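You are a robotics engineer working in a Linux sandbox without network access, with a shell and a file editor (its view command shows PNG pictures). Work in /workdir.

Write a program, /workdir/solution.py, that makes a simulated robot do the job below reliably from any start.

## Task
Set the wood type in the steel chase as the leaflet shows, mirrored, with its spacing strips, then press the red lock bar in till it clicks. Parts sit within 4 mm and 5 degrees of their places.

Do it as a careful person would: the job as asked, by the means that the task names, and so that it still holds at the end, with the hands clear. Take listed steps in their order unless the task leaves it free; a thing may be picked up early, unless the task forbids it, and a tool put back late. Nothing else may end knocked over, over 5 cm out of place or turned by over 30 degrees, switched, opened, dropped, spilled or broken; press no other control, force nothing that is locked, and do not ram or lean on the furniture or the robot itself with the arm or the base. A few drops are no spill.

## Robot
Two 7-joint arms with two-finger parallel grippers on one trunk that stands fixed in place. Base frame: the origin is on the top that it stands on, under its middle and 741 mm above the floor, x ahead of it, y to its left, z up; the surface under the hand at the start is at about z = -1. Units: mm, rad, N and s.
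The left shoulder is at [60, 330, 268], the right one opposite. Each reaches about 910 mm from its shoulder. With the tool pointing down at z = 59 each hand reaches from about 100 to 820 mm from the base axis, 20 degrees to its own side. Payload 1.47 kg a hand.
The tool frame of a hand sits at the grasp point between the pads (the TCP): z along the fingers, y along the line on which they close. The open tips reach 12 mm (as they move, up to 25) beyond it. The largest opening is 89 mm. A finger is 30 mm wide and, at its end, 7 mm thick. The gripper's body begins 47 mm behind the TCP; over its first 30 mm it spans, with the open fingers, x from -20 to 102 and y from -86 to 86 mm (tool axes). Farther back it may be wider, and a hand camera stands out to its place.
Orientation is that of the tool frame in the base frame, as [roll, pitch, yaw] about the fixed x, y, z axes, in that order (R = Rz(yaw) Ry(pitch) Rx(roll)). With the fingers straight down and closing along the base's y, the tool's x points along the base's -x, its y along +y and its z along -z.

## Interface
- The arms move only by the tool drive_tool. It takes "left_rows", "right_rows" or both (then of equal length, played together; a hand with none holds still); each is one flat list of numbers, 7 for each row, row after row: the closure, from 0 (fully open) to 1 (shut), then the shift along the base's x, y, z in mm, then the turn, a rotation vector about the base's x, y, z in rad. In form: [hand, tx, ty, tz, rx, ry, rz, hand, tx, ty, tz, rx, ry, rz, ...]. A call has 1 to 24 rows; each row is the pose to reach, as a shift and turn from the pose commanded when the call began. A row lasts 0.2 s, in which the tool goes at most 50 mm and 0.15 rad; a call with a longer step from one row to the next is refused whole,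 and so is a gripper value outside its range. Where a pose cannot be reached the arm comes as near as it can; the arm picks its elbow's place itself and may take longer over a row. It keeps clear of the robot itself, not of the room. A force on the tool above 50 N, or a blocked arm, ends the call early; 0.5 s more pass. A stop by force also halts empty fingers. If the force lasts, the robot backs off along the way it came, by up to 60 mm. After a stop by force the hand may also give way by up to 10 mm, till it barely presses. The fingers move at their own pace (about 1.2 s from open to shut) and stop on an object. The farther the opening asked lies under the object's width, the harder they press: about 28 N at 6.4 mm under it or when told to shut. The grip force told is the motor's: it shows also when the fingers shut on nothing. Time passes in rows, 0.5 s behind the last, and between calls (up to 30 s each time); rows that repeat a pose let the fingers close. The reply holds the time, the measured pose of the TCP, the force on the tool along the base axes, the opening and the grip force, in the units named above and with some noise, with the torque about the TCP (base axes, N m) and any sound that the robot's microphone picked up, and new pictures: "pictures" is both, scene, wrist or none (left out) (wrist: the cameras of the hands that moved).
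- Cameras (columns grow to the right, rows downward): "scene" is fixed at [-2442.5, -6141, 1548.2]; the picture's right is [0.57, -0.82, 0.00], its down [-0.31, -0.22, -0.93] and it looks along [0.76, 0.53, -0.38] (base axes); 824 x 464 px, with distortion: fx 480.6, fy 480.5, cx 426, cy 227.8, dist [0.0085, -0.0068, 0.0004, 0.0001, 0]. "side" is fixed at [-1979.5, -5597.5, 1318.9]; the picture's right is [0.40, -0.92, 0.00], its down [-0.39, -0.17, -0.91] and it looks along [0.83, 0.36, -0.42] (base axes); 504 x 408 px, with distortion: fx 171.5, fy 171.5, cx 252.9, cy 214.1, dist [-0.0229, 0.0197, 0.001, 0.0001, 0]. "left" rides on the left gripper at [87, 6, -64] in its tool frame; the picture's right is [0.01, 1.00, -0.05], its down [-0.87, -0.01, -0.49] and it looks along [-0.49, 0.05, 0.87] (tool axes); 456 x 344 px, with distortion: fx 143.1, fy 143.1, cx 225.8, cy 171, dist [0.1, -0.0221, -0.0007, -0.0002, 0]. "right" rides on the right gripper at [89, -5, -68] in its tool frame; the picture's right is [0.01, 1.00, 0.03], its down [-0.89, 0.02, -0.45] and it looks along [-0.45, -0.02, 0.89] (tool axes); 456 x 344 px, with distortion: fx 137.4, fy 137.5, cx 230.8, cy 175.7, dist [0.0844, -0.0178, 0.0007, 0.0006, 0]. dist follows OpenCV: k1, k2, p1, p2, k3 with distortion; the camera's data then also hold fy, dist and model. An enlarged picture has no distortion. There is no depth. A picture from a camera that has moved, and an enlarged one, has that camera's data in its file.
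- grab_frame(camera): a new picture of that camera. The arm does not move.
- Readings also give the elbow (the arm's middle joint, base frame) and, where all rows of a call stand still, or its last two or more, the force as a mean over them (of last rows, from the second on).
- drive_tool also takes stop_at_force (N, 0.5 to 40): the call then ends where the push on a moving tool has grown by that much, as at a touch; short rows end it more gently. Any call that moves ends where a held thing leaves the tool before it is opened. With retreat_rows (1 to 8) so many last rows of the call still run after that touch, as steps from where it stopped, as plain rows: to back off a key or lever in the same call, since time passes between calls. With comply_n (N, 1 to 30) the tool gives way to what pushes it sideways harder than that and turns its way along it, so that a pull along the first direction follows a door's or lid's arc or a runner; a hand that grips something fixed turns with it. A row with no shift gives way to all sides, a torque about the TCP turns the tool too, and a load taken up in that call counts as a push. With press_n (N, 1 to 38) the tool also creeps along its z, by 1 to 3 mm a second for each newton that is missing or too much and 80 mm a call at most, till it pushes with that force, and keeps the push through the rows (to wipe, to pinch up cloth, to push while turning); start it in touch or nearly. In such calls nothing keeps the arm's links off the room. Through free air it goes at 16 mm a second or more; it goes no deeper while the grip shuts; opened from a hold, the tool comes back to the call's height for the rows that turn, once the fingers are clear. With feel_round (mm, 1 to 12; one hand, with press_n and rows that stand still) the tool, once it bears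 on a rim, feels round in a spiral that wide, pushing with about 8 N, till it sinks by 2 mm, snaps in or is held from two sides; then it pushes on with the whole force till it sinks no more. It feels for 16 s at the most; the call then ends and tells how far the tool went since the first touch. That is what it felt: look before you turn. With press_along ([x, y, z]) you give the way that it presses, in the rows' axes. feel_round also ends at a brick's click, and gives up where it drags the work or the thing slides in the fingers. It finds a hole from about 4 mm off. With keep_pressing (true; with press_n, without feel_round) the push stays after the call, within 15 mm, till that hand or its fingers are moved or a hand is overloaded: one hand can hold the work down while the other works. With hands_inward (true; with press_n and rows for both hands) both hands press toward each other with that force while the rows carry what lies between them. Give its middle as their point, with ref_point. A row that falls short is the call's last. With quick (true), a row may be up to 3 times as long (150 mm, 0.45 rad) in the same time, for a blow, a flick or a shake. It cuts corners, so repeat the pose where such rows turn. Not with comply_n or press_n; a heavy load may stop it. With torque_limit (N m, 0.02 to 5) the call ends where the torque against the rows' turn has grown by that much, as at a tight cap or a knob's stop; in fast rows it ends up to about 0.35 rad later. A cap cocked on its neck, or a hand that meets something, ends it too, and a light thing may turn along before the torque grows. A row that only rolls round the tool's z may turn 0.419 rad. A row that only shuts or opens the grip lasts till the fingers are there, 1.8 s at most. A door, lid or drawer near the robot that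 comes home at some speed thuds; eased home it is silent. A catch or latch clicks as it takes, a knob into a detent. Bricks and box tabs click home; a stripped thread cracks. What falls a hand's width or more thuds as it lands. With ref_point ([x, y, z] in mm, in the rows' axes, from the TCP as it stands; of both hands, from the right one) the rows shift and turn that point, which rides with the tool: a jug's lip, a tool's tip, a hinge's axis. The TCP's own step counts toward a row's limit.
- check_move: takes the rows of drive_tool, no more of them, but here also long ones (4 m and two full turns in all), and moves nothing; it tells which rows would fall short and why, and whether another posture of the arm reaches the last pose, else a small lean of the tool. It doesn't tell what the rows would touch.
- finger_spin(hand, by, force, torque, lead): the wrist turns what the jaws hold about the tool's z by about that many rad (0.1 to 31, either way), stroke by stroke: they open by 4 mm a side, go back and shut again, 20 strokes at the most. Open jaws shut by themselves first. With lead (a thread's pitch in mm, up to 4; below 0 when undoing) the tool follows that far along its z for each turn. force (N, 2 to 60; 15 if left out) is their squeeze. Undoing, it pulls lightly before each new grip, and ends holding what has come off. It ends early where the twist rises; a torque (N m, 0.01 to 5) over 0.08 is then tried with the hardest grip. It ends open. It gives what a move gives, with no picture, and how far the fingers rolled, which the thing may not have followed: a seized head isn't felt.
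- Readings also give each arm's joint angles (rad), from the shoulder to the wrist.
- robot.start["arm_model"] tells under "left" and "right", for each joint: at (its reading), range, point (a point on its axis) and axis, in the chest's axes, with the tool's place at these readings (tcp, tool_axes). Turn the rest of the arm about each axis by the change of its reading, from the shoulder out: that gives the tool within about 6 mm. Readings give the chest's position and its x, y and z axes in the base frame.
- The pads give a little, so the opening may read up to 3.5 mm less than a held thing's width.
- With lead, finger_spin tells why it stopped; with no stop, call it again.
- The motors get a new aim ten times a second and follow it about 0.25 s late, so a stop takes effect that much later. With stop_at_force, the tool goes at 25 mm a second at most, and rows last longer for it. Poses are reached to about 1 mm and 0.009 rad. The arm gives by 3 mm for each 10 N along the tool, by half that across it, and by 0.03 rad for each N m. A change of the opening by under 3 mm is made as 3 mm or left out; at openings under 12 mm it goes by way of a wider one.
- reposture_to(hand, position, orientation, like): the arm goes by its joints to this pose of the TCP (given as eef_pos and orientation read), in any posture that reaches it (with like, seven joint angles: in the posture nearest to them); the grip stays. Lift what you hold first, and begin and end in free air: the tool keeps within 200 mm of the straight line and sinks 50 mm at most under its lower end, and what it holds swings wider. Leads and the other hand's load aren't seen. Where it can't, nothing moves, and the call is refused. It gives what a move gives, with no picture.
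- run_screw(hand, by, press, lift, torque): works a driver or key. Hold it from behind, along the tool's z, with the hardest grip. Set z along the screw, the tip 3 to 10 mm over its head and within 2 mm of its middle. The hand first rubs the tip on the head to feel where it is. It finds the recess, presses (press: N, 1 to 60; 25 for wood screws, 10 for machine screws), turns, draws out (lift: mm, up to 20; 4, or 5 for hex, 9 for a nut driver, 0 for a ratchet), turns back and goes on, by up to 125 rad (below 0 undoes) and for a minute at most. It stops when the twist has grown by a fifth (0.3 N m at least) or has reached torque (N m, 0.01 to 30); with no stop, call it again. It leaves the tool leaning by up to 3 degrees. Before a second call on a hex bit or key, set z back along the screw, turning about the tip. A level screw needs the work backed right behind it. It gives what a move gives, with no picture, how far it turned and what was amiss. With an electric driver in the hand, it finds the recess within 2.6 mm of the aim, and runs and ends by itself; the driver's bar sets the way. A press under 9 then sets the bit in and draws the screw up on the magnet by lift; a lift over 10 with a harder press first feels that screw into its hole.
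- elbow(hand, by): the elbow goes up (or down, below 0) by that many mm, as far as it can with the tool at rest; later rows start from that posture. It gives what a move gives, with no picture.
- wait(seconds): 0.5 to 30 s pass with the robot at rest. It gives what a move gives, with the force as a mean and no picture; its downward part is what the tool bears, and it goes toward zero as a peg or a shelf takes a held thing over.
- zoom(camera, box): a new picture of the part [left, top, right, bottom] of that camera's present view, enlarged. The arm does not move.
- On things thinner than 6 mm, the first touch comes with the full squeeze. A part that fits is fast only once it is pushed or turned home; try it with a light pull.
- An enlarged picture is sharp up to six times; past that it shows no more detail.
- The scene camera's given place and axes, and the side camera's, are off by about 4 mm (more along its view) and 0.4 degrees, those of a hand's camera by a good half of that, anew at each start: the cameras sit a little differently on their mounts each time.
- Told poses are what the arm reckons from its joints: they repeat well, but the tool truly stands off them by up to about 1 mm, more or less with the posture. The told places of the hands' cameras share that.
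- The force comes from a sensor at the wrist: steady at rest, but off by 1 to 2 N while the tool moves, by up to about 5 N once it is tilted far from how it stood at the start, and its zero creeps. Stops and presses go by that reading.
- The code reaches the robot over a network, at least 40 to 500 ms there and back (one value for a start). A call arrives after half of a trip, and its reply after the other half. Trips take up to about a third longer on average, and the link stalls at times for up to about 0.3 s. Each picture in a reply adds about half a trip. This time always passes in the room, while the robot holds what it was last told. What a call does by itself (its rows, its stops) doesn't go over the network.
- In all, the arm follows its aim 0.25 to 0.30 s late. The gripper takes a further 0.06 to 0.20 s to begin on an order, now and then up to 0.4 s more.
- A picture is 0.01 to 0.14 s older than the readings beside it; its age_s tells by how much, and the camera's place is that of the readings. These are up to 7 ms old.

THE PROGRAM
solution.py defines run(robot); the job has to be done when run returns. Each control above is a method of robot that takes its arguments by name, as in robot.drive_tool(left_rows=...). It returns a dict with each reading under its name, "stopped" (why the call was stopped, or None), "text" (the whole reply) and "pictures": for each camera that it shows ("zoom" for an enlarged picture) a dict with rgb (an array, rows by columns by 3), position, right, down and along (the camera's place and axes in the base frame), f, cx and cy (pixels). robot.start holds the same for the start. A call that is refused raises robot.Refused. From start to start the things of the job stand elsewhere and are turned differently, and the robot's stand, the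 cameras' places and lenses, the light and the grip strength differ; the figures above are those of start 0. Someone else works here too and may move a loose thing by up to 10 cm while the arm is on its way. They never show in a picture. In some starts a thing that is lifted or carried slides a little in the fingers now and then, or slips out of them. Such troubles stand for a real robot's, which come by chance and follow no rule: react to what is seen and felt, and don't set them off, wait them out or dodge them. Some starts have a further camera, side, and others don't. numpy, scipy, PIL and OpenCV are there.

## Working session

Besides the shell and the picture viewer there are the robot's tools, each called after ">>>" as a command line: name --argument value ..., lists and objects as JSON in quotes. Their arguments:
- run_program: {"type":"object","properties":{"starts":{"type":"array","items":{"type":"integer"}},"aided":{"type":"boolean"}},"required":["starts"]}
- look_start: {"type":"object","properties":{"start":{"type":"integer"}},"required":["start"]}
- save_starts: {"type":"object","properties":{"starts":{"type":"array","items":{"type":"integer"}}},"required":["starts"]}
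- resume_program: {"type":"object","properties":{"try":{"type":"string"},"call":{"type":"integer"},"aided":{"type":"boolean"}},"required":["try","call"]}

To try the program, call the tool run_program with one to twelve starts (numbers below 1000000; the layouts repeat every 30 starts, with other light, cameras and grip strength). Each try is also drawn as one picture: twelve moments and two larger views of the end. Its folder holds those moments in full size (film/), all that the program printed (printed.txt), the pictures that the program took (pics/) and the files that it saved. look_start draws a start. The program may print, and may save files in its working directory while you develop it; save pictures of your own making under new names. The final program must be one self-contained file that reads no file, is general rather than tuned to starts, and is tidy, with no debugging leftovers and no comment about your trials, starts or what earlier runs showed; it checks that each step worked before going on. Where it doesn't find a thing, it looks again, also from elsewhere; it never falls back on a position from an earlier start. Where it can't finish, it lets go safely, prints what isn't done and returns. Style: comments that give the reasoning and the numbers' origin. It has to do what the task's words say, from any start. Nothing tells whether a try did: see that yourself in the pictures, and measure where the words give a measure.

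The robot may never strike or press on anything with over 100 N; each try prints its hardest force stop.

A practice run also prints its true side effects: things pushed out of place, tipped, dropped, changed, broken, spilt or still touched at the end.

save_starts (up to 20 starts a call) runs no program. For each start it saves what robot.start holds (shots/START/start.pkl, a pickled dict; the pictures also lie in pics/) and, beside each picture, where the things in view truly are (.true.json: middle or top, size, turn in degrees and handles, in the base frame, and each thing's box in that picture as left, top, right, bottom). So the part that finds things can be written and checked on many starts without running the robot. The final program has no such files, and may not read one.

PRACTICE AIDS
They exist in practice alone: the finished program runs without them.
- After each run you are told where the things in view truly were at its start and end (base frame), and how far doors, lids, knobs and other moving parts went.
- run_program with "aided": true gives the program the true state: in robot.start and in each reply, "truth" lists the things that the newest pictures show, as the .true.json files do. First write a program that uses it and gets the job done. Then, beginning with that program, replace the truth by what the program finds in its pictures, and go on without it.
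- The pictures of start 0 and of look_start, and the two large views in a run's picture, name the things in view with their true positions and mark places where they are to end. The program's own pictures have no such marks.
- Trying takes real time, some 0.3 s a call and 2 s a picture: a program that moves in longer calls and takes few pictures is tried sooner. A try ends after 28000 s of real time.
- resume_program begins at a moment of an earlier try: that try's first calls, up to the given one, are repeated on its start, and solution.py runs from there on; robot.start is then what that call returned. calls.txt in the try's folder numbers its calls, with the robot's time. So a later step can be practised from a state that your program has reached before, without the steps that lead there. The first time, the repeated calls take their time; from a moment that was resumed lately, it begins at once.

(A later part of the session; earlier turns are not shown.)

```bash
cd /workdir && grep -E "chase" /tmp/tab.txt; grep -E "leaflet" /tmp/tab.txt; grep -v == /tmp/tab.txt | sed 's/\[[^]]*\]//' | awk '{$NF="";print}' | sed 's/\] .*/]/' | sort | uniq -c; python3 -c "
import numpy,scipy,cv2,PIL;print(numpy.__version__,scipy.__version__,cv2.__version__,PIL.__version__)"; which gcc g++ cc; fc-list | head
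```

```text
    steel chase [280.0, -153.0, 7.0] [212.0, 182.0, 16.0] -176.0 0 [-1.0, 15.0] 
    steel chase [258.0, -138.0, 0.0] [212.0, 182.0, 16.0] -16.0 0 [-8.0, 8.0] 
    steel chase [288.0, 72.0, -1.0] [212.0, 182.0, 16.0] -92.0 0 [-9.0, 7.0] 
    steel chase [241.0, -45.0, -1.0] [212.0, 182.0, 16.0] 171.0 0 [-9.0, 7.0] 
    steel chase [273.0, 139.0, 4.0] [212.0, 182.0, 16.0] 86.0 0 [-4.0, 12.0] 
    steel chase [231.0, 79.0, 3.0] [212.0, 182.0, 16.0] -92.0 0 [-5.0, 11.0] 
    steel chase [308.0, 168.0, 6.0] [212.0, 182.0, 16.0] -104.0 0 [-2.0, 14.0] 
    steel chase [321.0, 85.0, 0.0] [212.0, 182.0, 16.0] -84.0 0 [-8.0, 8.0] 
    steel chase [297.0, 137.0, 5.0] [212.0, 182.0, 16.0] -94.0 0 [-3.0, 13.0] 
    steel chase [278.0, 149.0, 5.0] [212.0, 182.0, 16.0] -93.0 0 [-3.0, 13.0] 
    steel chase [288.0, 23.0, -1.0] [212.0, 182.0, 16.0] -96.0 0 [-9.0, 7.0] 
    steel chase [274.0, -132.0, 7.0] [212.0, 182.0, 16.0] -70.0 0 [-1.0, 15.0] 
    steel chase [298.0, 235.0, 4.0] [212.0, 182.0, 16.0] -84.0 0 [-4.0, 12.0] 
    steel chase [181.0, 37.0, 0.0] [212.0, 182.0, 16.0] -1.0 0 [-8.0, 8.0] 
    steel chase [337.0, -155.0, 4.0] [212.0, 182.0, 16.0] -47.0 0 [-4.0, 12.0] 
    steel chase [282.0, -99.0, 1.0] [212.0, 182.0, 16.0] -107.0 0 [-7.0, 9.0] 
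    steel chase [309.0, 5.0, 3.0] [212.0, 182.0, 16.0] 168.0 0 [-5.0, 11.0] 
    steel chase [352.0, 122.0, -1.0] [212.0, 182.0, 16.0] -92.0 0 [-9.0, 7.0] 
    steel chase [238.0, -144.0, -1.0] [212.0, 182.0, 16.0] -102.0 0 [-9.0, 7.0] 
    steel chase [262.0, 230.0, 6.0] [212.0, 182.0, 16.0] 19.0 0 [-2.0, 14.0] 
    steel chase [238.0, 219.0, 1.0] [212.0, 182.0, 16.0] -170.0 0 [-7.0, 9.0] 
    steel chase [231.0, -188.0, 8.0] [212.0, 182.0, 16.0] -83.0 0 [0.0, 16.0] 
    steel chase [350.0, -210.0, 4.0] [212.0, 182.0, 16.0] 6.0 0 [-4.0, 12.0] 
    steel chase [353.0, -135.0, 6.0] [212.0, 182.0, 16.0] -95.0 0 [-2.0, 14.0] 
    steel chase [351.0, -194.0, 3.0] [212.0, 182.0, 16.0] 79.0 0 [-5.0, 11.0] 
    steel chase [336.0, -127.0, 2.0] [212.0, 182.0, 16.0] -94.0 0 [-6.0, 10.0] 
    steel chase [372.0, 75.0, 0.0] [212.0, 182.0, 16.0] 88.0 0 [-8.0, 8.0] 
    steel chase [331.0, 104.0, 4.0] [212.0, 182.0, 16.0] -102.0 0 [-4.0, 12.0] 
    steel chase [352.0, -53.0, 2.0] [212.0, 182.0, 16.0] -13.0 0 [-6.0, 10.0] 
    steel chase [235.0, -128.0, 1.0] [212.0, 182.0, 16.0] -178.0 0 [-7.0, 9.0] 
    leaflet [612.0, -93.0, 132.0] [420.0, 193.0, 265.0] -87.0 0 [-1.0, 264.0] 
    leaflet [572.0, -157.0, 124.0] [420.0, 193.0, 265.0] -104.0 0 [-8.0, 257.0] 
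    leaflet [595.0, 79.0, 124.0] [420.0, 193.0, 265.0] -76.0 0 [-9.0, 257.0] 
    leaflet [638.0, -159.0, 123.0] [420.0, 193.0, 265.0] -99.0 0 [-9.0, 256.0] 
    leaflet [660.0, 135.0, 129.0] [420.0, 193.0, 265.0] -87.0 0 [-4.0, 262.0] 
    leaflet [655.0, 40.0, 128.0] [420.0, 193.0, 265.0] -100.0 0 [-5.0, 260.0] 
    leaflet [649.0, 92.0, 131.0] [420.0, 193.0, 265.0] -100.0 0 [-2.0, 264.0] 
    leaflet [624.0, 56.0, 124.0] [420.0, 193.0, 265.0] -82.0 0 [-8.0, 257.0] 
    leaflet [647.0, 83.0, 129.0] [420.0, 193.0, 265.0] -94.0 0 [-3.0, 262.0] 
    leaflet [569.0, 88.0, 129.0] [420.0, 193.0, 265.0] -86.0 0 [-3.0, 262.0] 
    leaflet [622.0, 5.0, 132.0] [420.0, 193.0, 265.0] -87.0 0 [-1.0, 264.0] 
    leaflet [573.0, 97.0, 124.0] [420.0, 193.0, 265.0] -89.0 0 [-8.0, 257.0] 
    leaflet [509.0, 124.0, 129.0] [420.0, 193.0, 265.0] -47.0 0 [-4.0, 262.0] 
    leaflet [603.0, -175.0, 126.0] [420.0, 193.0, 265.0] -99.0 0 [-7.0, 258.0] 
    leaflet [619.0, -25.0, 128.0] [420.0, 193.0, 265.0] -97.0 0 [-5.0, 261.0] 
    leaflet [547.0, -133.0, 123.0] [420.0, 193.0, 265.0] -98.0 0 [-9.0, 256.0] 
    leaflet [501.0, -146.0, 132.0] [420.0, 193.0, 265.0] -83.0 0 [0.0, 265.0] 
    leaflet [613.0, -189.0, 129.0] [420.0, 193.0, 265.0] -85.0 0 [-4.0, 262.0] 
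    leaflet [584.0, -202.0, 128.0] [420.0, 193.0, 265.0] -100.0 0 [-5.0, 260.0] 
    leaflet [652.0, -97.0, 127.0] [420.0, 193.0, 265.0] -84.0 0 [-6.0, 260.0] 
    leaflet [620.0, 33.0, 125.0] [420.0, 193.0, 265.0] -89.0 0 [-8.0, 258.0] 
    leaflet [658.0, 118.0, 129.0] [420.0, 193.0, 265.0] -96.0 0 [-4.0, 261.0] 
    leaflet [626.0, -20.0, 126.0] [420.0, 193.0, 265.0] -85.0 0 [-6.0, 259.0] 
    leaflet [615.0, -80.0, 125.0] [420.0, 193.0, 265.0] -87.0 0 [-7.0, 258.0] 
     59 brown spacing strip [158.0, 20.0, 12.0]
     30 green spacing strip [20.0, 149.0, 12.0]
     24 leaflet [420.0, 193.0, 265.0]
     29 lock bar [158.0, 24.0, 21.0]
      2 navy poster ink tin [82.0, 82.0, 60.0]
      3 proof pad [210.0, 148.0, 12.0]
      5 red poster ink tin [82.0, 82.0, 60.0]
     27 star block [32.0, 42.0, 23.0]
     30 steel chase [212.0, 182.0, 16.0]
     14 wood letter a [40.0, 42.0, 23.0]
     25 wood letter c [28.0, 42.0, 23.0]
     52 wood letter e [24.0, 42.0, 23.0]
     26 wood letter k [34.0, 42.0, 23.0]
     53 wood letter r [32.0, 42.0, 23.0]
     19 wood letter t [26.0, 42.0, 23.0]
     27 wood letter u [30.0, 42.0, 23.0]
     25 wood letter w [44.0, 42.0, 23.0]
     28 wood letter y [36.0, 42.0, 23.0]
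2.3.5 1.16.1 4.12.0 12.3.0which: no gcc in (/usr/local/sbin:/usr/local/bin:/usr/sbin:/usr/bin:/sbin:/bin)
which: no g++ in (/usr/local/sbin:/usr/local/bin:/usr/sbin:/usr/bin:/sbin:/bin)
which: no cc in (/usr/local/sbin:/usr/local/bin:/usr/sbin:/usr/bin:/sbin:/bin)
bash: fc-list: command not found
```

```bash
cd /workdir && cat > solution.py <<'E'
import numpy as np, time, pickle
def run(robot):
    def show(r):
        print(r['text'])
        for c,p in r['pictures'].items():
            print(c,{k:(v if k!='rgb' else v.shape) for k,v in p.items()})
    t=time.time()
    r=robot.zoom(camera='left',box=[30,130,280,300]); show(r); print(time.time()-t)
    rows=[]
    for i in range(1,6):
        rows+=[0,-30*i,-15*i,-5*i,0,0,0]
    r=robot.drive_tool(left_rows=rows,pictures='wrist'); show(r); print(time.time()-t)
    for box in ([114,86,342,258],[130,140,230,215],[220,140,320,215],[130,200,230,275],[220,200,320,275],[130,0,320,140],[0,0,456,344]):
        r=robot.zoom(camera='left',box=box); show(r); print(time.time()-t)
    print(r.keys())
E
```

```text
(no output)
```

>>> run_program --starts '[0]' --aided true

```text
start 0: the program ran to its end; ended at 5 s after 9 calls; force stops 0; side effects: none; picture: runs/004_start0/film.png
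truly, at the start (base frame, mm): steel chase middle [280.0, -153.0, 7.0], turned -176.0 degrees; green spacing strip middle [425.0, 66.0, 5.0], turned 160.0 degrees; brown spacing strip middle [265.0, 178.0, 5.0], turned 67.0 degrees; brown spacing strip middle [254.0, -640.0, 5.0], turned 160.0 degrees; wood letter c middle [200.0, -405.0, 11.0], turned 136.0 degrees; wood letter u middle [467.0, 192.0, 11.0], turned -28.0 degrees; wood letter r middle [373.0, 217.0, 11.0], turned 130.0 degrees; wood letter r middle [446.0, -175.0, 11.0], turned 53.0 degrees; wood letter y middle [440.0, 349.0, 11.0], turned 126.0 degrees; wood letter e middle [293.0, -493.0, 11.0], turned 156.0 degrees; wood letter k middle [399.0, -301.0, 11.0], turned -137.0 degrees; star block middle [283.0, 40.0, 11.0], turned 7.0 degrees; lock bar middle [472.0, -505.0, 10.0], turned 153.0 degrees; wood letter t middle [376.0, -358.0, 11.0], turned -120.0 degrees; leaflet middle [612.0, -93.0, 132.0], turned -87.0 degrees; wood letter a middle [299.0, -297.0, 11.0], turned -109.0 degrees
truly, at the end (base frame, mm): steel chase middle [280.0, -153.0, 7.0], turned -176.0 degrees; green spacing strip middle [425.0, 66.0, 5.0], turned 160.0 degrees; brown spacing strip middle [265.0, 178.0, 5.0], turned 67.0 degrees; brown spacing strip middle [254.0, -640.0, 5.0], turned 160.0 degrees; wood letter c middle [200.0, -405.0, 11.0], turned 136.0 degrees; wood letter u middle [467.0, 192.0, 11.0], turned -28.0 degrees; wood letter r middle [373.0, 217.0, 11.0], turned 130.0 degrees; wood letter r middle [446.0, -175.0, 11.0], turned 53.0 degrees; wood letter y middle [440.0, 349.0, 11.0], turned 126.0 degrees; wood letter w middle [162.0, 229.0, 11.0], turned 136.0 degrees; wood letter e middle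 [120.0, -11.0, 11.0], turned 150.0 degrees; wood letter e middle [293.0, -493.0, 11.0], turned 156.0 degrees; wood letter k middle [399.0, -301.0, 11.0], turned -137.0 degrees; star block middle [283.0, 40.0, 11.0], turned 7.0 degrees; lock bar middle [472.0, -505.0, 10.0], turned 153.0 degrees; wood letter t middle [376.0, -358.0, 11.0], turned -120.0 degrees
3.1, 'dist': array([ 0.1   , -0.0221, -0.0007, -0.0002,  0.    ]), 'model': 'radial', 'age_s': 0.054, 'rgb': (344, 456, 3)}
2.4382247924804688
2.08 times; it has an f, cx and cy of its own
zoom {'position': array([226. , -76.8, 378.6]), 'right': array([-0.0136,  0.9989,  0.0463]), 'down': array([ 0.8723, -0.0109,  0.489 ]), 'along': array([ 0.4889,  0.047 , -0.871 ]), 'f': 297.7, 'cx': 223.7, 'cy': 171.2, 'age_s': 0.027, 'rgb': (347, 456, 3)}
2.996089220046997
4.66 times; it has an f, cx and cy of its own
zoom {'position': array([226.1, -76.8, 378.6]), 'right': array([-0.0137,  0.9989,  0.0465]), 'down': array([ 0.8722, -0.0109,  0.489 ]), 'along': array([ 0.4889,  0.0473, -0.871 ]), 'f': 666.9, 'cx': 433.0, 'cy': 143.5, 'age_s': 0.046, 'rgb': (347, 456, 3)}
3.495206832885742
4.66 times; it has an f, cx and cy of its own
zoom {'position': array([226.1, -76.8, 378.6]), 'right': array([-0.0137,  0.9989,  0.0465]), 'down': array([ 0.8722, -0.0109,  0.489 ]), 'along': array([ 0.4889,  0.0473, -0.871 ]), 'f': 666.9, 'cx': 29.7, 'cy': 143.5, 'age_s': 0.042, 'rgb': (347, 456, 3)}
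3.9736061096191406
4.74 times; it has an f, cx and cy of its own
zoom {'position': array([226.1, -76.8, 378.6]), 'right': array([-0.0136,  0.9989,  0.0466]), 'down': array([ 0.8722, -0.011 ,  0.4891]), 'along': array([ 0.489 ,  0.0473, -0.871 ]), 'f': 678.2, 'cx': 436.0, 'cy': -129.4, 'age_s': 0.048, 'rgb': (347, 456, 3)}
4.487786769866943
4.73 times; it has an f, cx and cy of its own
zoom {'position': array([226.1, -76.8, 378.6]), 'right': array([-0.0137,  0.9989,  0.0465]), 'down': array([ 0.8722, -0.0109,  0.4891]), 'along': array([ 0.489 ,  0.0473, -0.871 ]), 'f': 676.6, 'cx': 27.4, 'cy': -128.6, 'age_s': 0.034, 'rgb': (347, 456, 3)}
4.988956928253174
2.50 times; it has an f, cx and cy of its own
zoom {'position': array([226.1, -76.8, 378.6]), 'right': array([-0.0137,  0.9989,  0.0466]), 'down': array([ 0.8722, -0.011 ,  0.4891]), 'along': array([ 0.489 ,  0.0474, -0.871 ]), 'f': 357.6, 'cx': 229.6, 'cy': 406.4, 'age_s': 0.027, 'rgb': (347, 456, 3)}
5.524708986282349
1.08 times; it has an f, cx and cy of its own
zoom {'position': array([226.1, -76.8, 378.6]), 'right': array([-0.0137,  0.9989,  0.0466]), 'down': array([ 0.8722, -0.0109,  0.4891]), 'along': array([ 0.489 ,  0.0474, -0.871 ]), 'f': 154.8, 'cx': 224.7, 'cy': 171.3, 'age_s': 0.047, 'rgb': (347, 456, 3)}
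6.0652055740356445
dict_keys(['stopped', 'text', '1.08 times; it has an f, cx and cy of its own', 'truth', 'pictures'])
```

```bash
cd /workdir && ls -R runs/004_start0; cat runs/004_start0/calls.txt; head -40 runs/004_start0/printed.txt
```

```text
runs/004_start0:
calls.txt
film
film.png
pics
printed.txt
solution.py

runs/004_start0/film:
00_0s.png
01_0s.png
02_0s.png
03_5s.png
04_5s.png
05_5s.png
06_5s.png
07_5s.png
08_5s.png
09_5s.png
10_5s.png
11_5s.png

runs/004_start0/pics:
000_left.json
000_left.png
000_right.json
000_right.png
000_scene.json
000_scene.png
000_side.json
000_side.png
001_zoom.json
001_zoom.png
002_left.json
002_left.png
003_zoom.json
003_zoom.png
004_zoom.json
004_zoom.png
005_zoom.json
005_zoom.png
006_zoom.json
006_zoom.png
007_zoom.json
007_zoom.png
008_zoom.json
008_zoom.png
009_zoom.json
009_zoom.png
1 0.2 s zoom
2 2.2 s drive_tool
3 2.6 s zoom
4 3.0 s zoom
5 3.5 s zoom
6 3.9 s zoom
7 4.3 s zoom
8 4.8 s zoom
9 5.2 s zoom
1.98 times; it has an f, cx and cy of its own
zoom {'position': array([375.7,  -2.2, 403.9]), 'right': array([-0.014 ,  0.9989,  0.0466]), 'down': array([ 0.8725, -0.0105,  0.4886]), 'along': array([ 0.4885,  0.0475, -0.8712]), 'f': 283.2, 'cx': 350.8, 'cy': 93.3, 'age_s': 0.043, 'rgb': (347, 456, 3)}
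0.8050627708435059
t: 2.2
left_eef_pos: [312.9, -83.0, 315.9]
left_orientation: [3.141, 0.003, -3.141]
left_ft_force: [0.1, 0.0, -0.1]
left_torque: [-0.01, 0.01, 0.01]
left_finger_gap: 88.9
left_finger_force: 0.1
left_joint angles: [0.637, 0.016, 0.389, 1.772, -0.009, 1.354, -2.114]
left_elbow: [91.0, 282.0, 559.9]
right_eef_pos: [439.5, -466.3, 257.9]
right_orientation: [3.141, 0.0, -3.141]
right_ft_force: [0.1, -0.2, -0.1]
right_torque: [0.02, 0.01, 0.0]
right_finger_gap: 88.9
right_finger_force: 0.0
right_joint angles: [-1.145, -0.328, 0.716, 2.201, 0.229, 1.201, 2.602]
right_elbow: [68.1, -263.9, 558.0]
left joints allow a turn about the tool's z of: [0.873, -5.061]
chest position: [-0.0, 0.0, 268.1]
chest axes: [[1.0, 0.0, 0.0], [0.0, 1.0, 0.0], [0.0, 0.0, 1.0]]
left {'position': array([225.5, -77. , 378.3]), 'right': array([-0.0138,  0.9988,  0.0471]), 'down': array([ 0.8715, -0.0111,  0.4904]), 'along': array([ 0.4903,  0.0478, -0.8702]), 'f': 143.1, 'cx': 225.8, 'cy': 171.0, 'fy': 143.1, 'dist': array([ 0.1   , -0.0221, -0.0007, -0.0002,  0.    ]), 'model': 'radial', 'age_s': 0.054, 'rgb': (344, 456, 3)}
2.4382247924804688
2.08 times; it has an f, cx and cy of its own
zoom {'position': array([226. , -76.8, 378.6]), 'right': array([-0.0136,  0.9989,  0.0463]), 'down': array([ 0.8723, -0.0109,  0.489 ]), 'along': array([ 0.4889,  0.047 , -0.871 ]), 'f': 297.7, 'cx': 223.7, 'cy': 171.2, 'age_s': 0.027, 'rgb': (347, 456, 3)}
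2.996089220046997
4.66 times; it has an f, cx and cy of its own
zoom {'position': array([226.1, -76.8, 378.6]), 'right': array([-0.0137,  0.9989,  0.0465]), 'down': array([ 0.8722, -0.0109,  0.489 ]), 'along': array([ 0.4889,  0.0473, -0.871 ]), 'f': 666.9, 'cx': 433.0, 'cy': 143.5, 'age_s': 0.046, 'rgb': (347, 456, 3)}
3.495206832885742
4.66 times; it has an f, cx and cy of its own
zoom {'position': array([226.1, -76.8, 378.6]), 'right': array([-0.0137,  0.9989,  0.0465]), 'down': array([ 0.8722, -0.0109,  0.489 ]), 'along': array([ 0.4889,  0.0473, -0.871 ]), 'f': 666.9, 'cx': 29.7, 'cy': 143.5, 'age_s': 0.042, 'rgb': (347, 456, 3)}
3.9736061096191406
4.74 times; it has an f, cx and cy of its own
zoom {'position': array([226.1, -76.8, 378.6]), 'right': array([-0.0136,  0.9989,  0.0466]), 'down': array([ 0.8722, -0.011 ,  0.4891]), 'along': array([ 0.489 ,  0.0473, -0.871 ]), 'f': 678.2, 'cx': 436.0, 'cy': -129.4, 'age_s': 0.048, 'rgb': (347, 456, 3)}
4.487786769866943
4.73 times; it has an f, cx and cy of its own
zoom {'position': array([226.1, -76.8, 378.6]), 'right': array([-0.0137,  0.9989,  0.0465]), 'down': array([ 0.8722, -0.0109,  0.4891]), 'along': array([ 0.489 ,  0.0473, -0.871 ]), 'f': 676.6, 'cx': 27.4, 'cy': -128.6, 'age_s': 0.034, 'rgb': (347, 456, 3)}
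4.988956928253174
```

View /workdir/runs/004_start0/film.png

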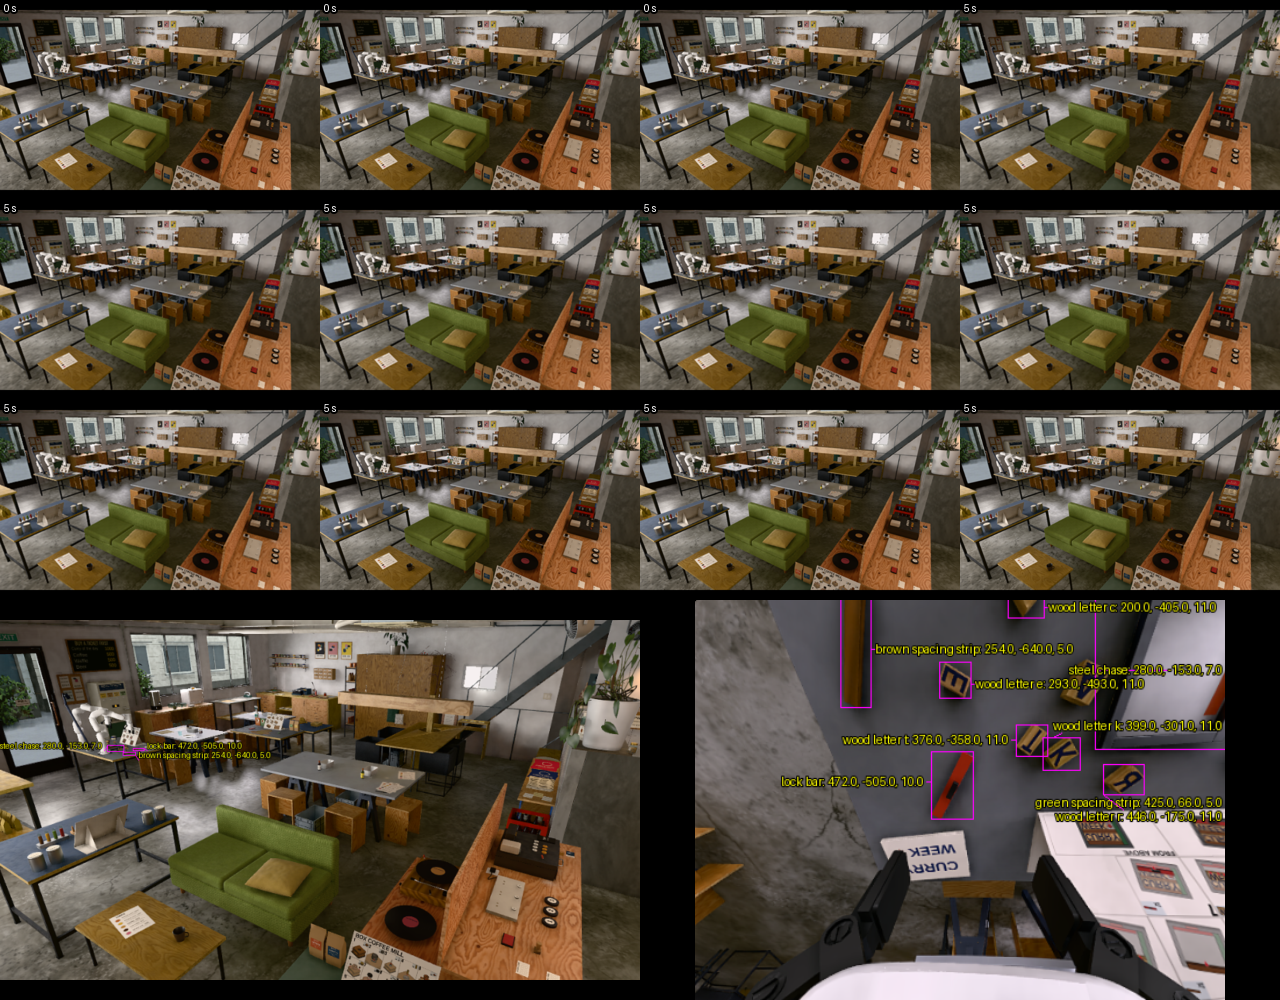

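```bash
mkdir -p /workdir/dev /workdir/view && cd /workdir && cat > dev/mont.py <<'E'
import sys,cv2,numpy as np
# usage: mont.py out cols scale rot files...
out,cols,scale,rot=sys.argv[1],int(sys.argv[2]),float(sys.argv[3]),int(sys.argv[4])
ims=[]
for f in sys.argv[5:]:
    im=cv2.imread(f)
    if rot: im=np.ascontiguousarray(im[::-1,::-1])
    im=cv2.resize(im,None,fx=scale,fy=scale,interpolation=cv2.INTER_CUBIC if scale>1 else cv2.INTER_AREA)
    p=f.split('/')
    cv2.putText(im,(p[1] if len(p)>2 else '')+' '+p[-1][:-4],(3,12),0,0.4,(0,255,255),1)
    ims.append(im)
H=max(i.shape[0] for i in ims);W=max(i.shape[1] for i in ims)
rows=(len(ims)+cols-1)//cols
M=np.zeros((rows*H,cols*W,3),np.uint8)
for k,i in enumerate(ims): M[k//cols*H:k//cols*H+i.shape[0],k%cols*W:k%cols*W+i.shape[1]]=i
cv2.imwrite(out,M)
E
python3 dev/mont.py view/a.png 3 1.2 1 runs/004_start0/pics/00{7,6,3,5,4,8}_zoom.png
```

```text
(no output)
```

View /workdir/view/a.png

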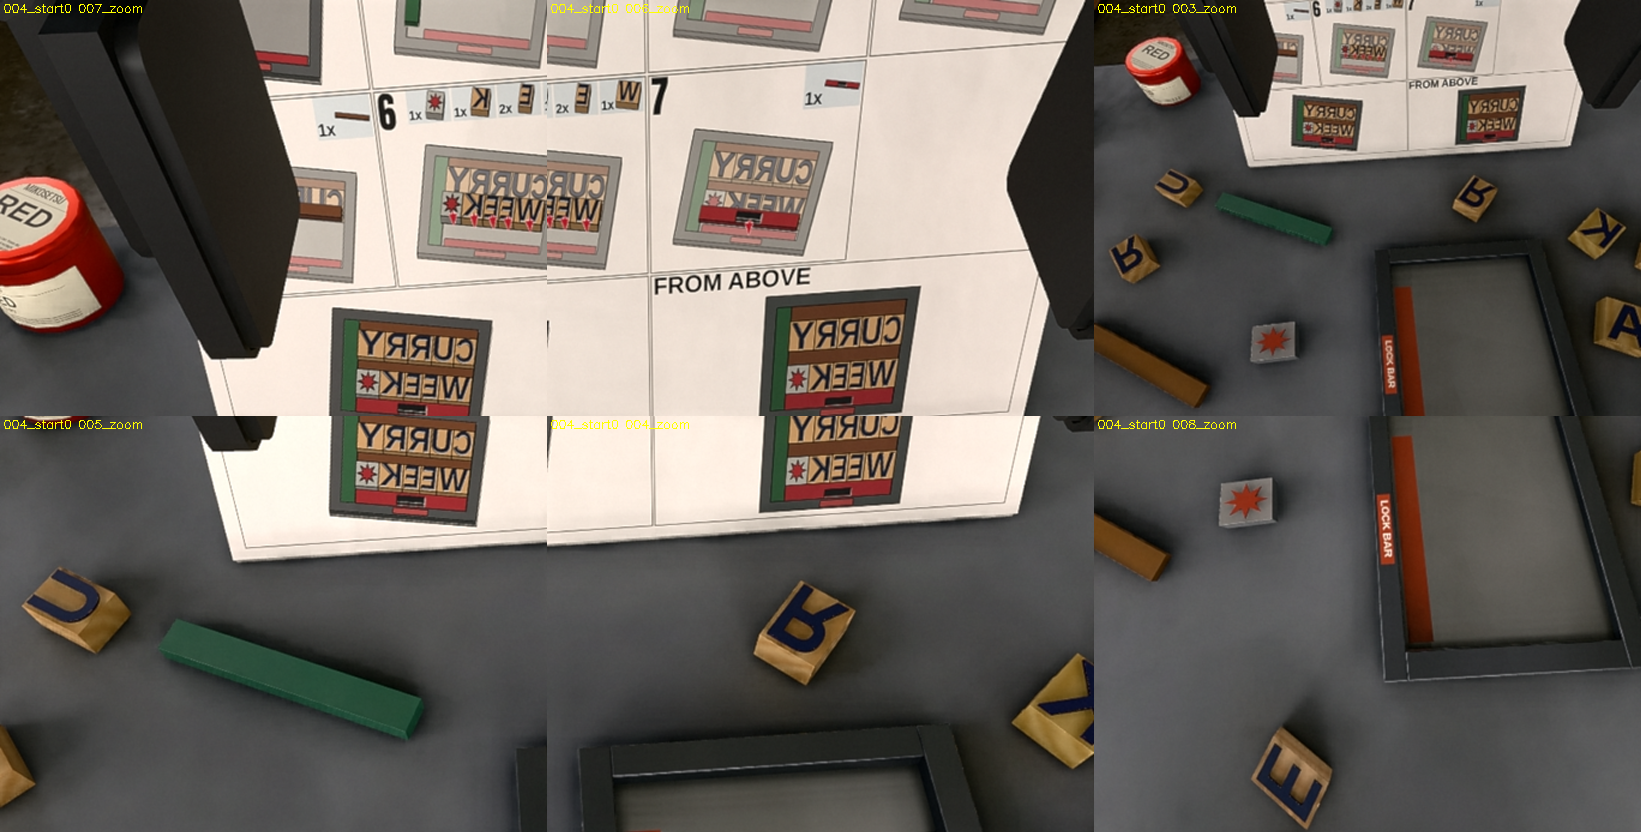

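```bash
cd /workdir && python3 dev/mont.py view/a.png 4 0.9 1 shots/{2,3,5,6,7,8}/pics/000_{left,right}.png && python3 dev/mont.py view/b.png 2 1 0 shots/{3,6,11,19}/pics/000_scene.png && cat > solution.py <<'E'
import numpy as np, time, pickle
def run(robot):
    rows=[]
    for i in range(1,9):
        rows+=[0,-15*i,-10*i,3*i,0,-0.09*i,0]
    r=robot.drive_tool(left_rows=rows,pictures='wrist'); print(r['text'])
    p=r['pictures']['left']
    for y in range(30,200,50):
        for x in range(120,310,66):
            r=robot.zoom(camera='left',box=[x,y,x+76,y+57])
E
```

```text
(no output)
```

>>> run_program --starts '[0]' --aided true

```text
start 0: the program ran to its end; ended at 8 s after 13 calls; force stops 0; side effects: none; picture: runs/005_start0/film.png
truly, at the start (base frame, mm): steel chase middle [280.0, -153.0, 7.0], turned -176.0 degrees; green spacing strip middle [425.0, 66.0, 5.0], turned 160.0 degrees; brown spacing strip middle [265.0, 178.0, 5.0], turned 67.0 degrees; brown spacing strip middle [254.0, -640.0, 5.0], turned 160.0 degrees; wood letter c middle [200.0, -405.0, 11.0], turned 136.0 degrees; wood letter u middle [467.0, 192.0, 11.0], turned -28.0 degrees; wood letter r middle [373.0, 217.0, 11.0], turned 130.0 degrees; wood letter r middle [446.0, -175.0, 11.0], turned 53.0 degrees; wood letter y middle [440.0, 349.0, 11.0], turned 126.0 degrees; wood letter e middle [293.0, -493.0, 11.0], turned 156.0 degrees; wood letter k middle [399.0, -301.0, 11.0], turned -137.0 degrees; star block middle [283.0, 40.0, 11.0], turned 7.0 degrees; lock bar middle [472.0, -505.0, 10.0], turned 153.0 degrees; wood letter t middle [376.0, -358.0, 11.0], turned -120.0 degrees; leaflet middle [612.0, -93.0, 132.0], turned -87.0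 degrees; wood letter a middle [299.0, -297.0, 11.0], turned -109.0 degrees
truly, at the end (base frame, mm): steel chase middle [280.0, -153.0, 7.0], turned -176.0 degrees; green spacing strip middle [425.0, 66.0, 5.0], turned 160.0 degrees; brown spacing strip middle [254.0, -640.0, 5.0], turned 160.0 degrees; wood letter c middle [200.0, -405.0, 11.0], turned 136.0 degrees; wood letter u middle [467.0, 192.0, 11.0], turned -28.0 degrees; wood letter r middle [373.0, 217.0, 11.0], turned 130.0 degrees; wood letter r middle [446.0, -175.0, 11.0], turned 53.0 degrees; wood letter y middle [440.0, 349.0, 11.0], turned 126.0 degrees; wood letter e middle [293.0, -493.0, 11.0], turned 156.0 degrees; wood letter k middle [399.0, -301.0, 11.0], turned -137.0 degrees; lock bar middle [472.0, -505.0, 10.0], turned 153.0 degrees; wood letter t middle [376.0, -358.0, 11.0], turned -120.0 degrees; wood letter a middle [299.0, -297.0, 11.0], turned -109.0 degrees; proof pad middle [677.0, -570.0, 5.0], turned -81.0 degrees; leaflet middle [612.0, -93.0, 132.0], turned -87.0 degrees
t: 2.3
left_eef_pos: [343.0, -87.9, 366.0]
left_orientation: [3.14, 0.719, 3.136]
left_ft_force: [0.8, 1.1, -0.3]
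left_torque: [-0.13, 0.07, -0.11]
left_finger_gap: 88.9
left_finger_force: 0.1
left_joint angles: [0.667, -0.171, 0.525, 1.995, -0.66, 1.093, -1.698]
left_elbow: [39.9, 312.1, 563.9]
right_eef_pos: [439.5, -466.3, 257.9]
right_orientation: [3.141, 0.0, -3.141]
right_ft_force: [0.1, 0.0, 0.2]
right_torque: [-0.01, 0.02, 0.0]
right_finger_gap: 88.9
right_finger_force: 0.1
right_joint angles: [-1.145, -0.328, 0.716, 2.201, 0.229, 1.201, 2.602]
right_elbow: [68.1, -263.9, 558.0]
left joints allow a turn about the tool's z of: [1.396, -5.585]
chest position: [-0.0, 0.0, 268.1]
chest axes: [[1.0, 0.0, 0.0], [0.0, 1.0, 0.0], [0.0, 0.0, 1.0]]
```

View /workdir/view/a.png

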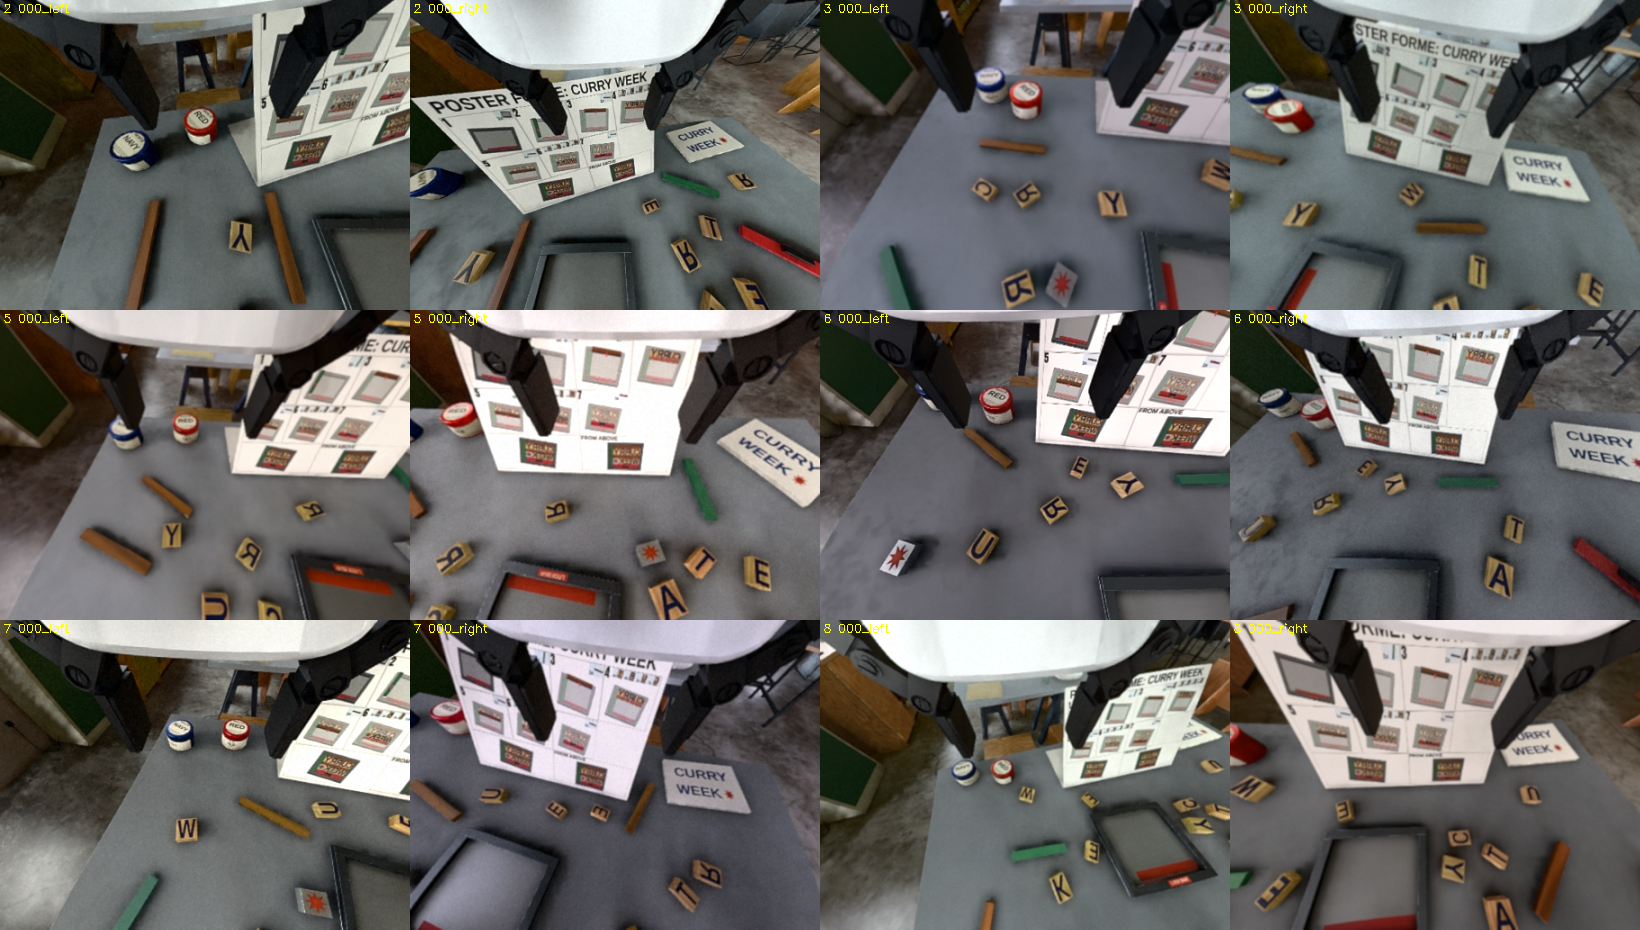

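View /workdir/view/b.png

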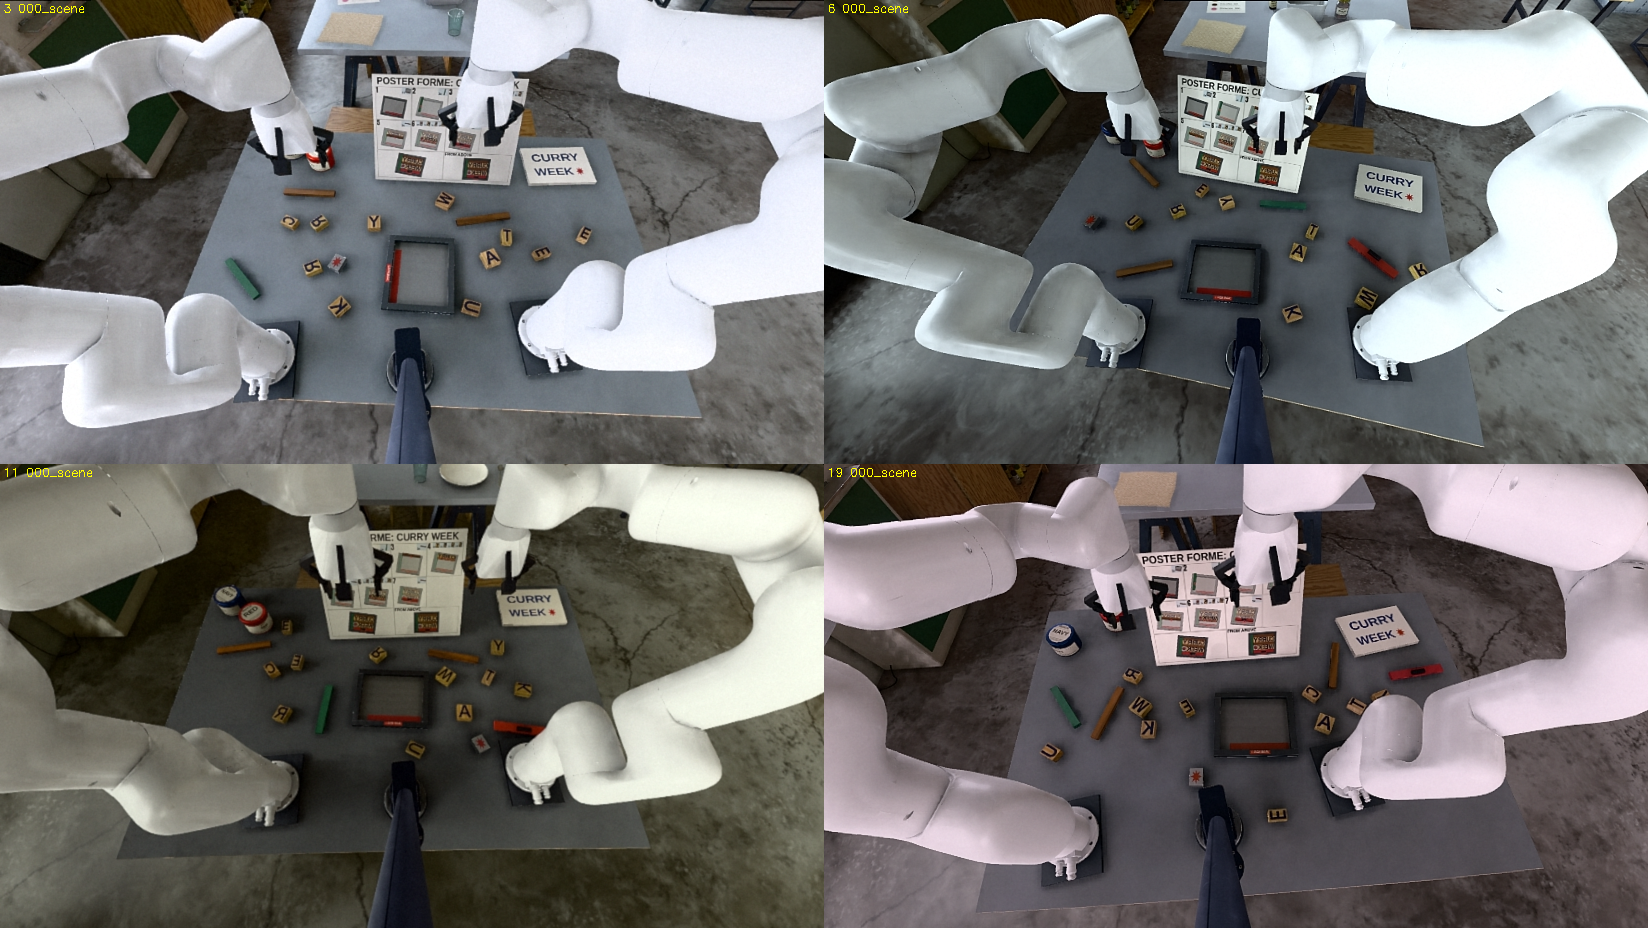

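```bash
cd /workdir && cat > dev/stitch.py <<'E'
import sys,cv2,numpy as np,json,glob
d=sys.argv[1]
fs=sorted(glob.glob(d+'/pics/*_zoom.png'))
F=800;W,H=1600,1200;cx,cy=650,800
M=np.zeros((H,W,3),np.uint8)
for f in fs:
    c=json.load(open(f[:-4]+'.json'));im=cv2.imread(f)
    s=F/c['f']
    A=np.array([[s,0,cx-s*c['cx']],[0,s,cy-s*c['cy']]])
    w=cv2.warpAffine(im,A,(W,H));m=cv2.warpAffine(np.ones(im.shape[:2],np.float32),A,(W,H))>0.99
    M[m]=w[m]
cv2.imwrite('view/a.png',M[::-1,::-1])
E
python3 dev/stitch.py runs/005_start0
```

```text
(no output)
```

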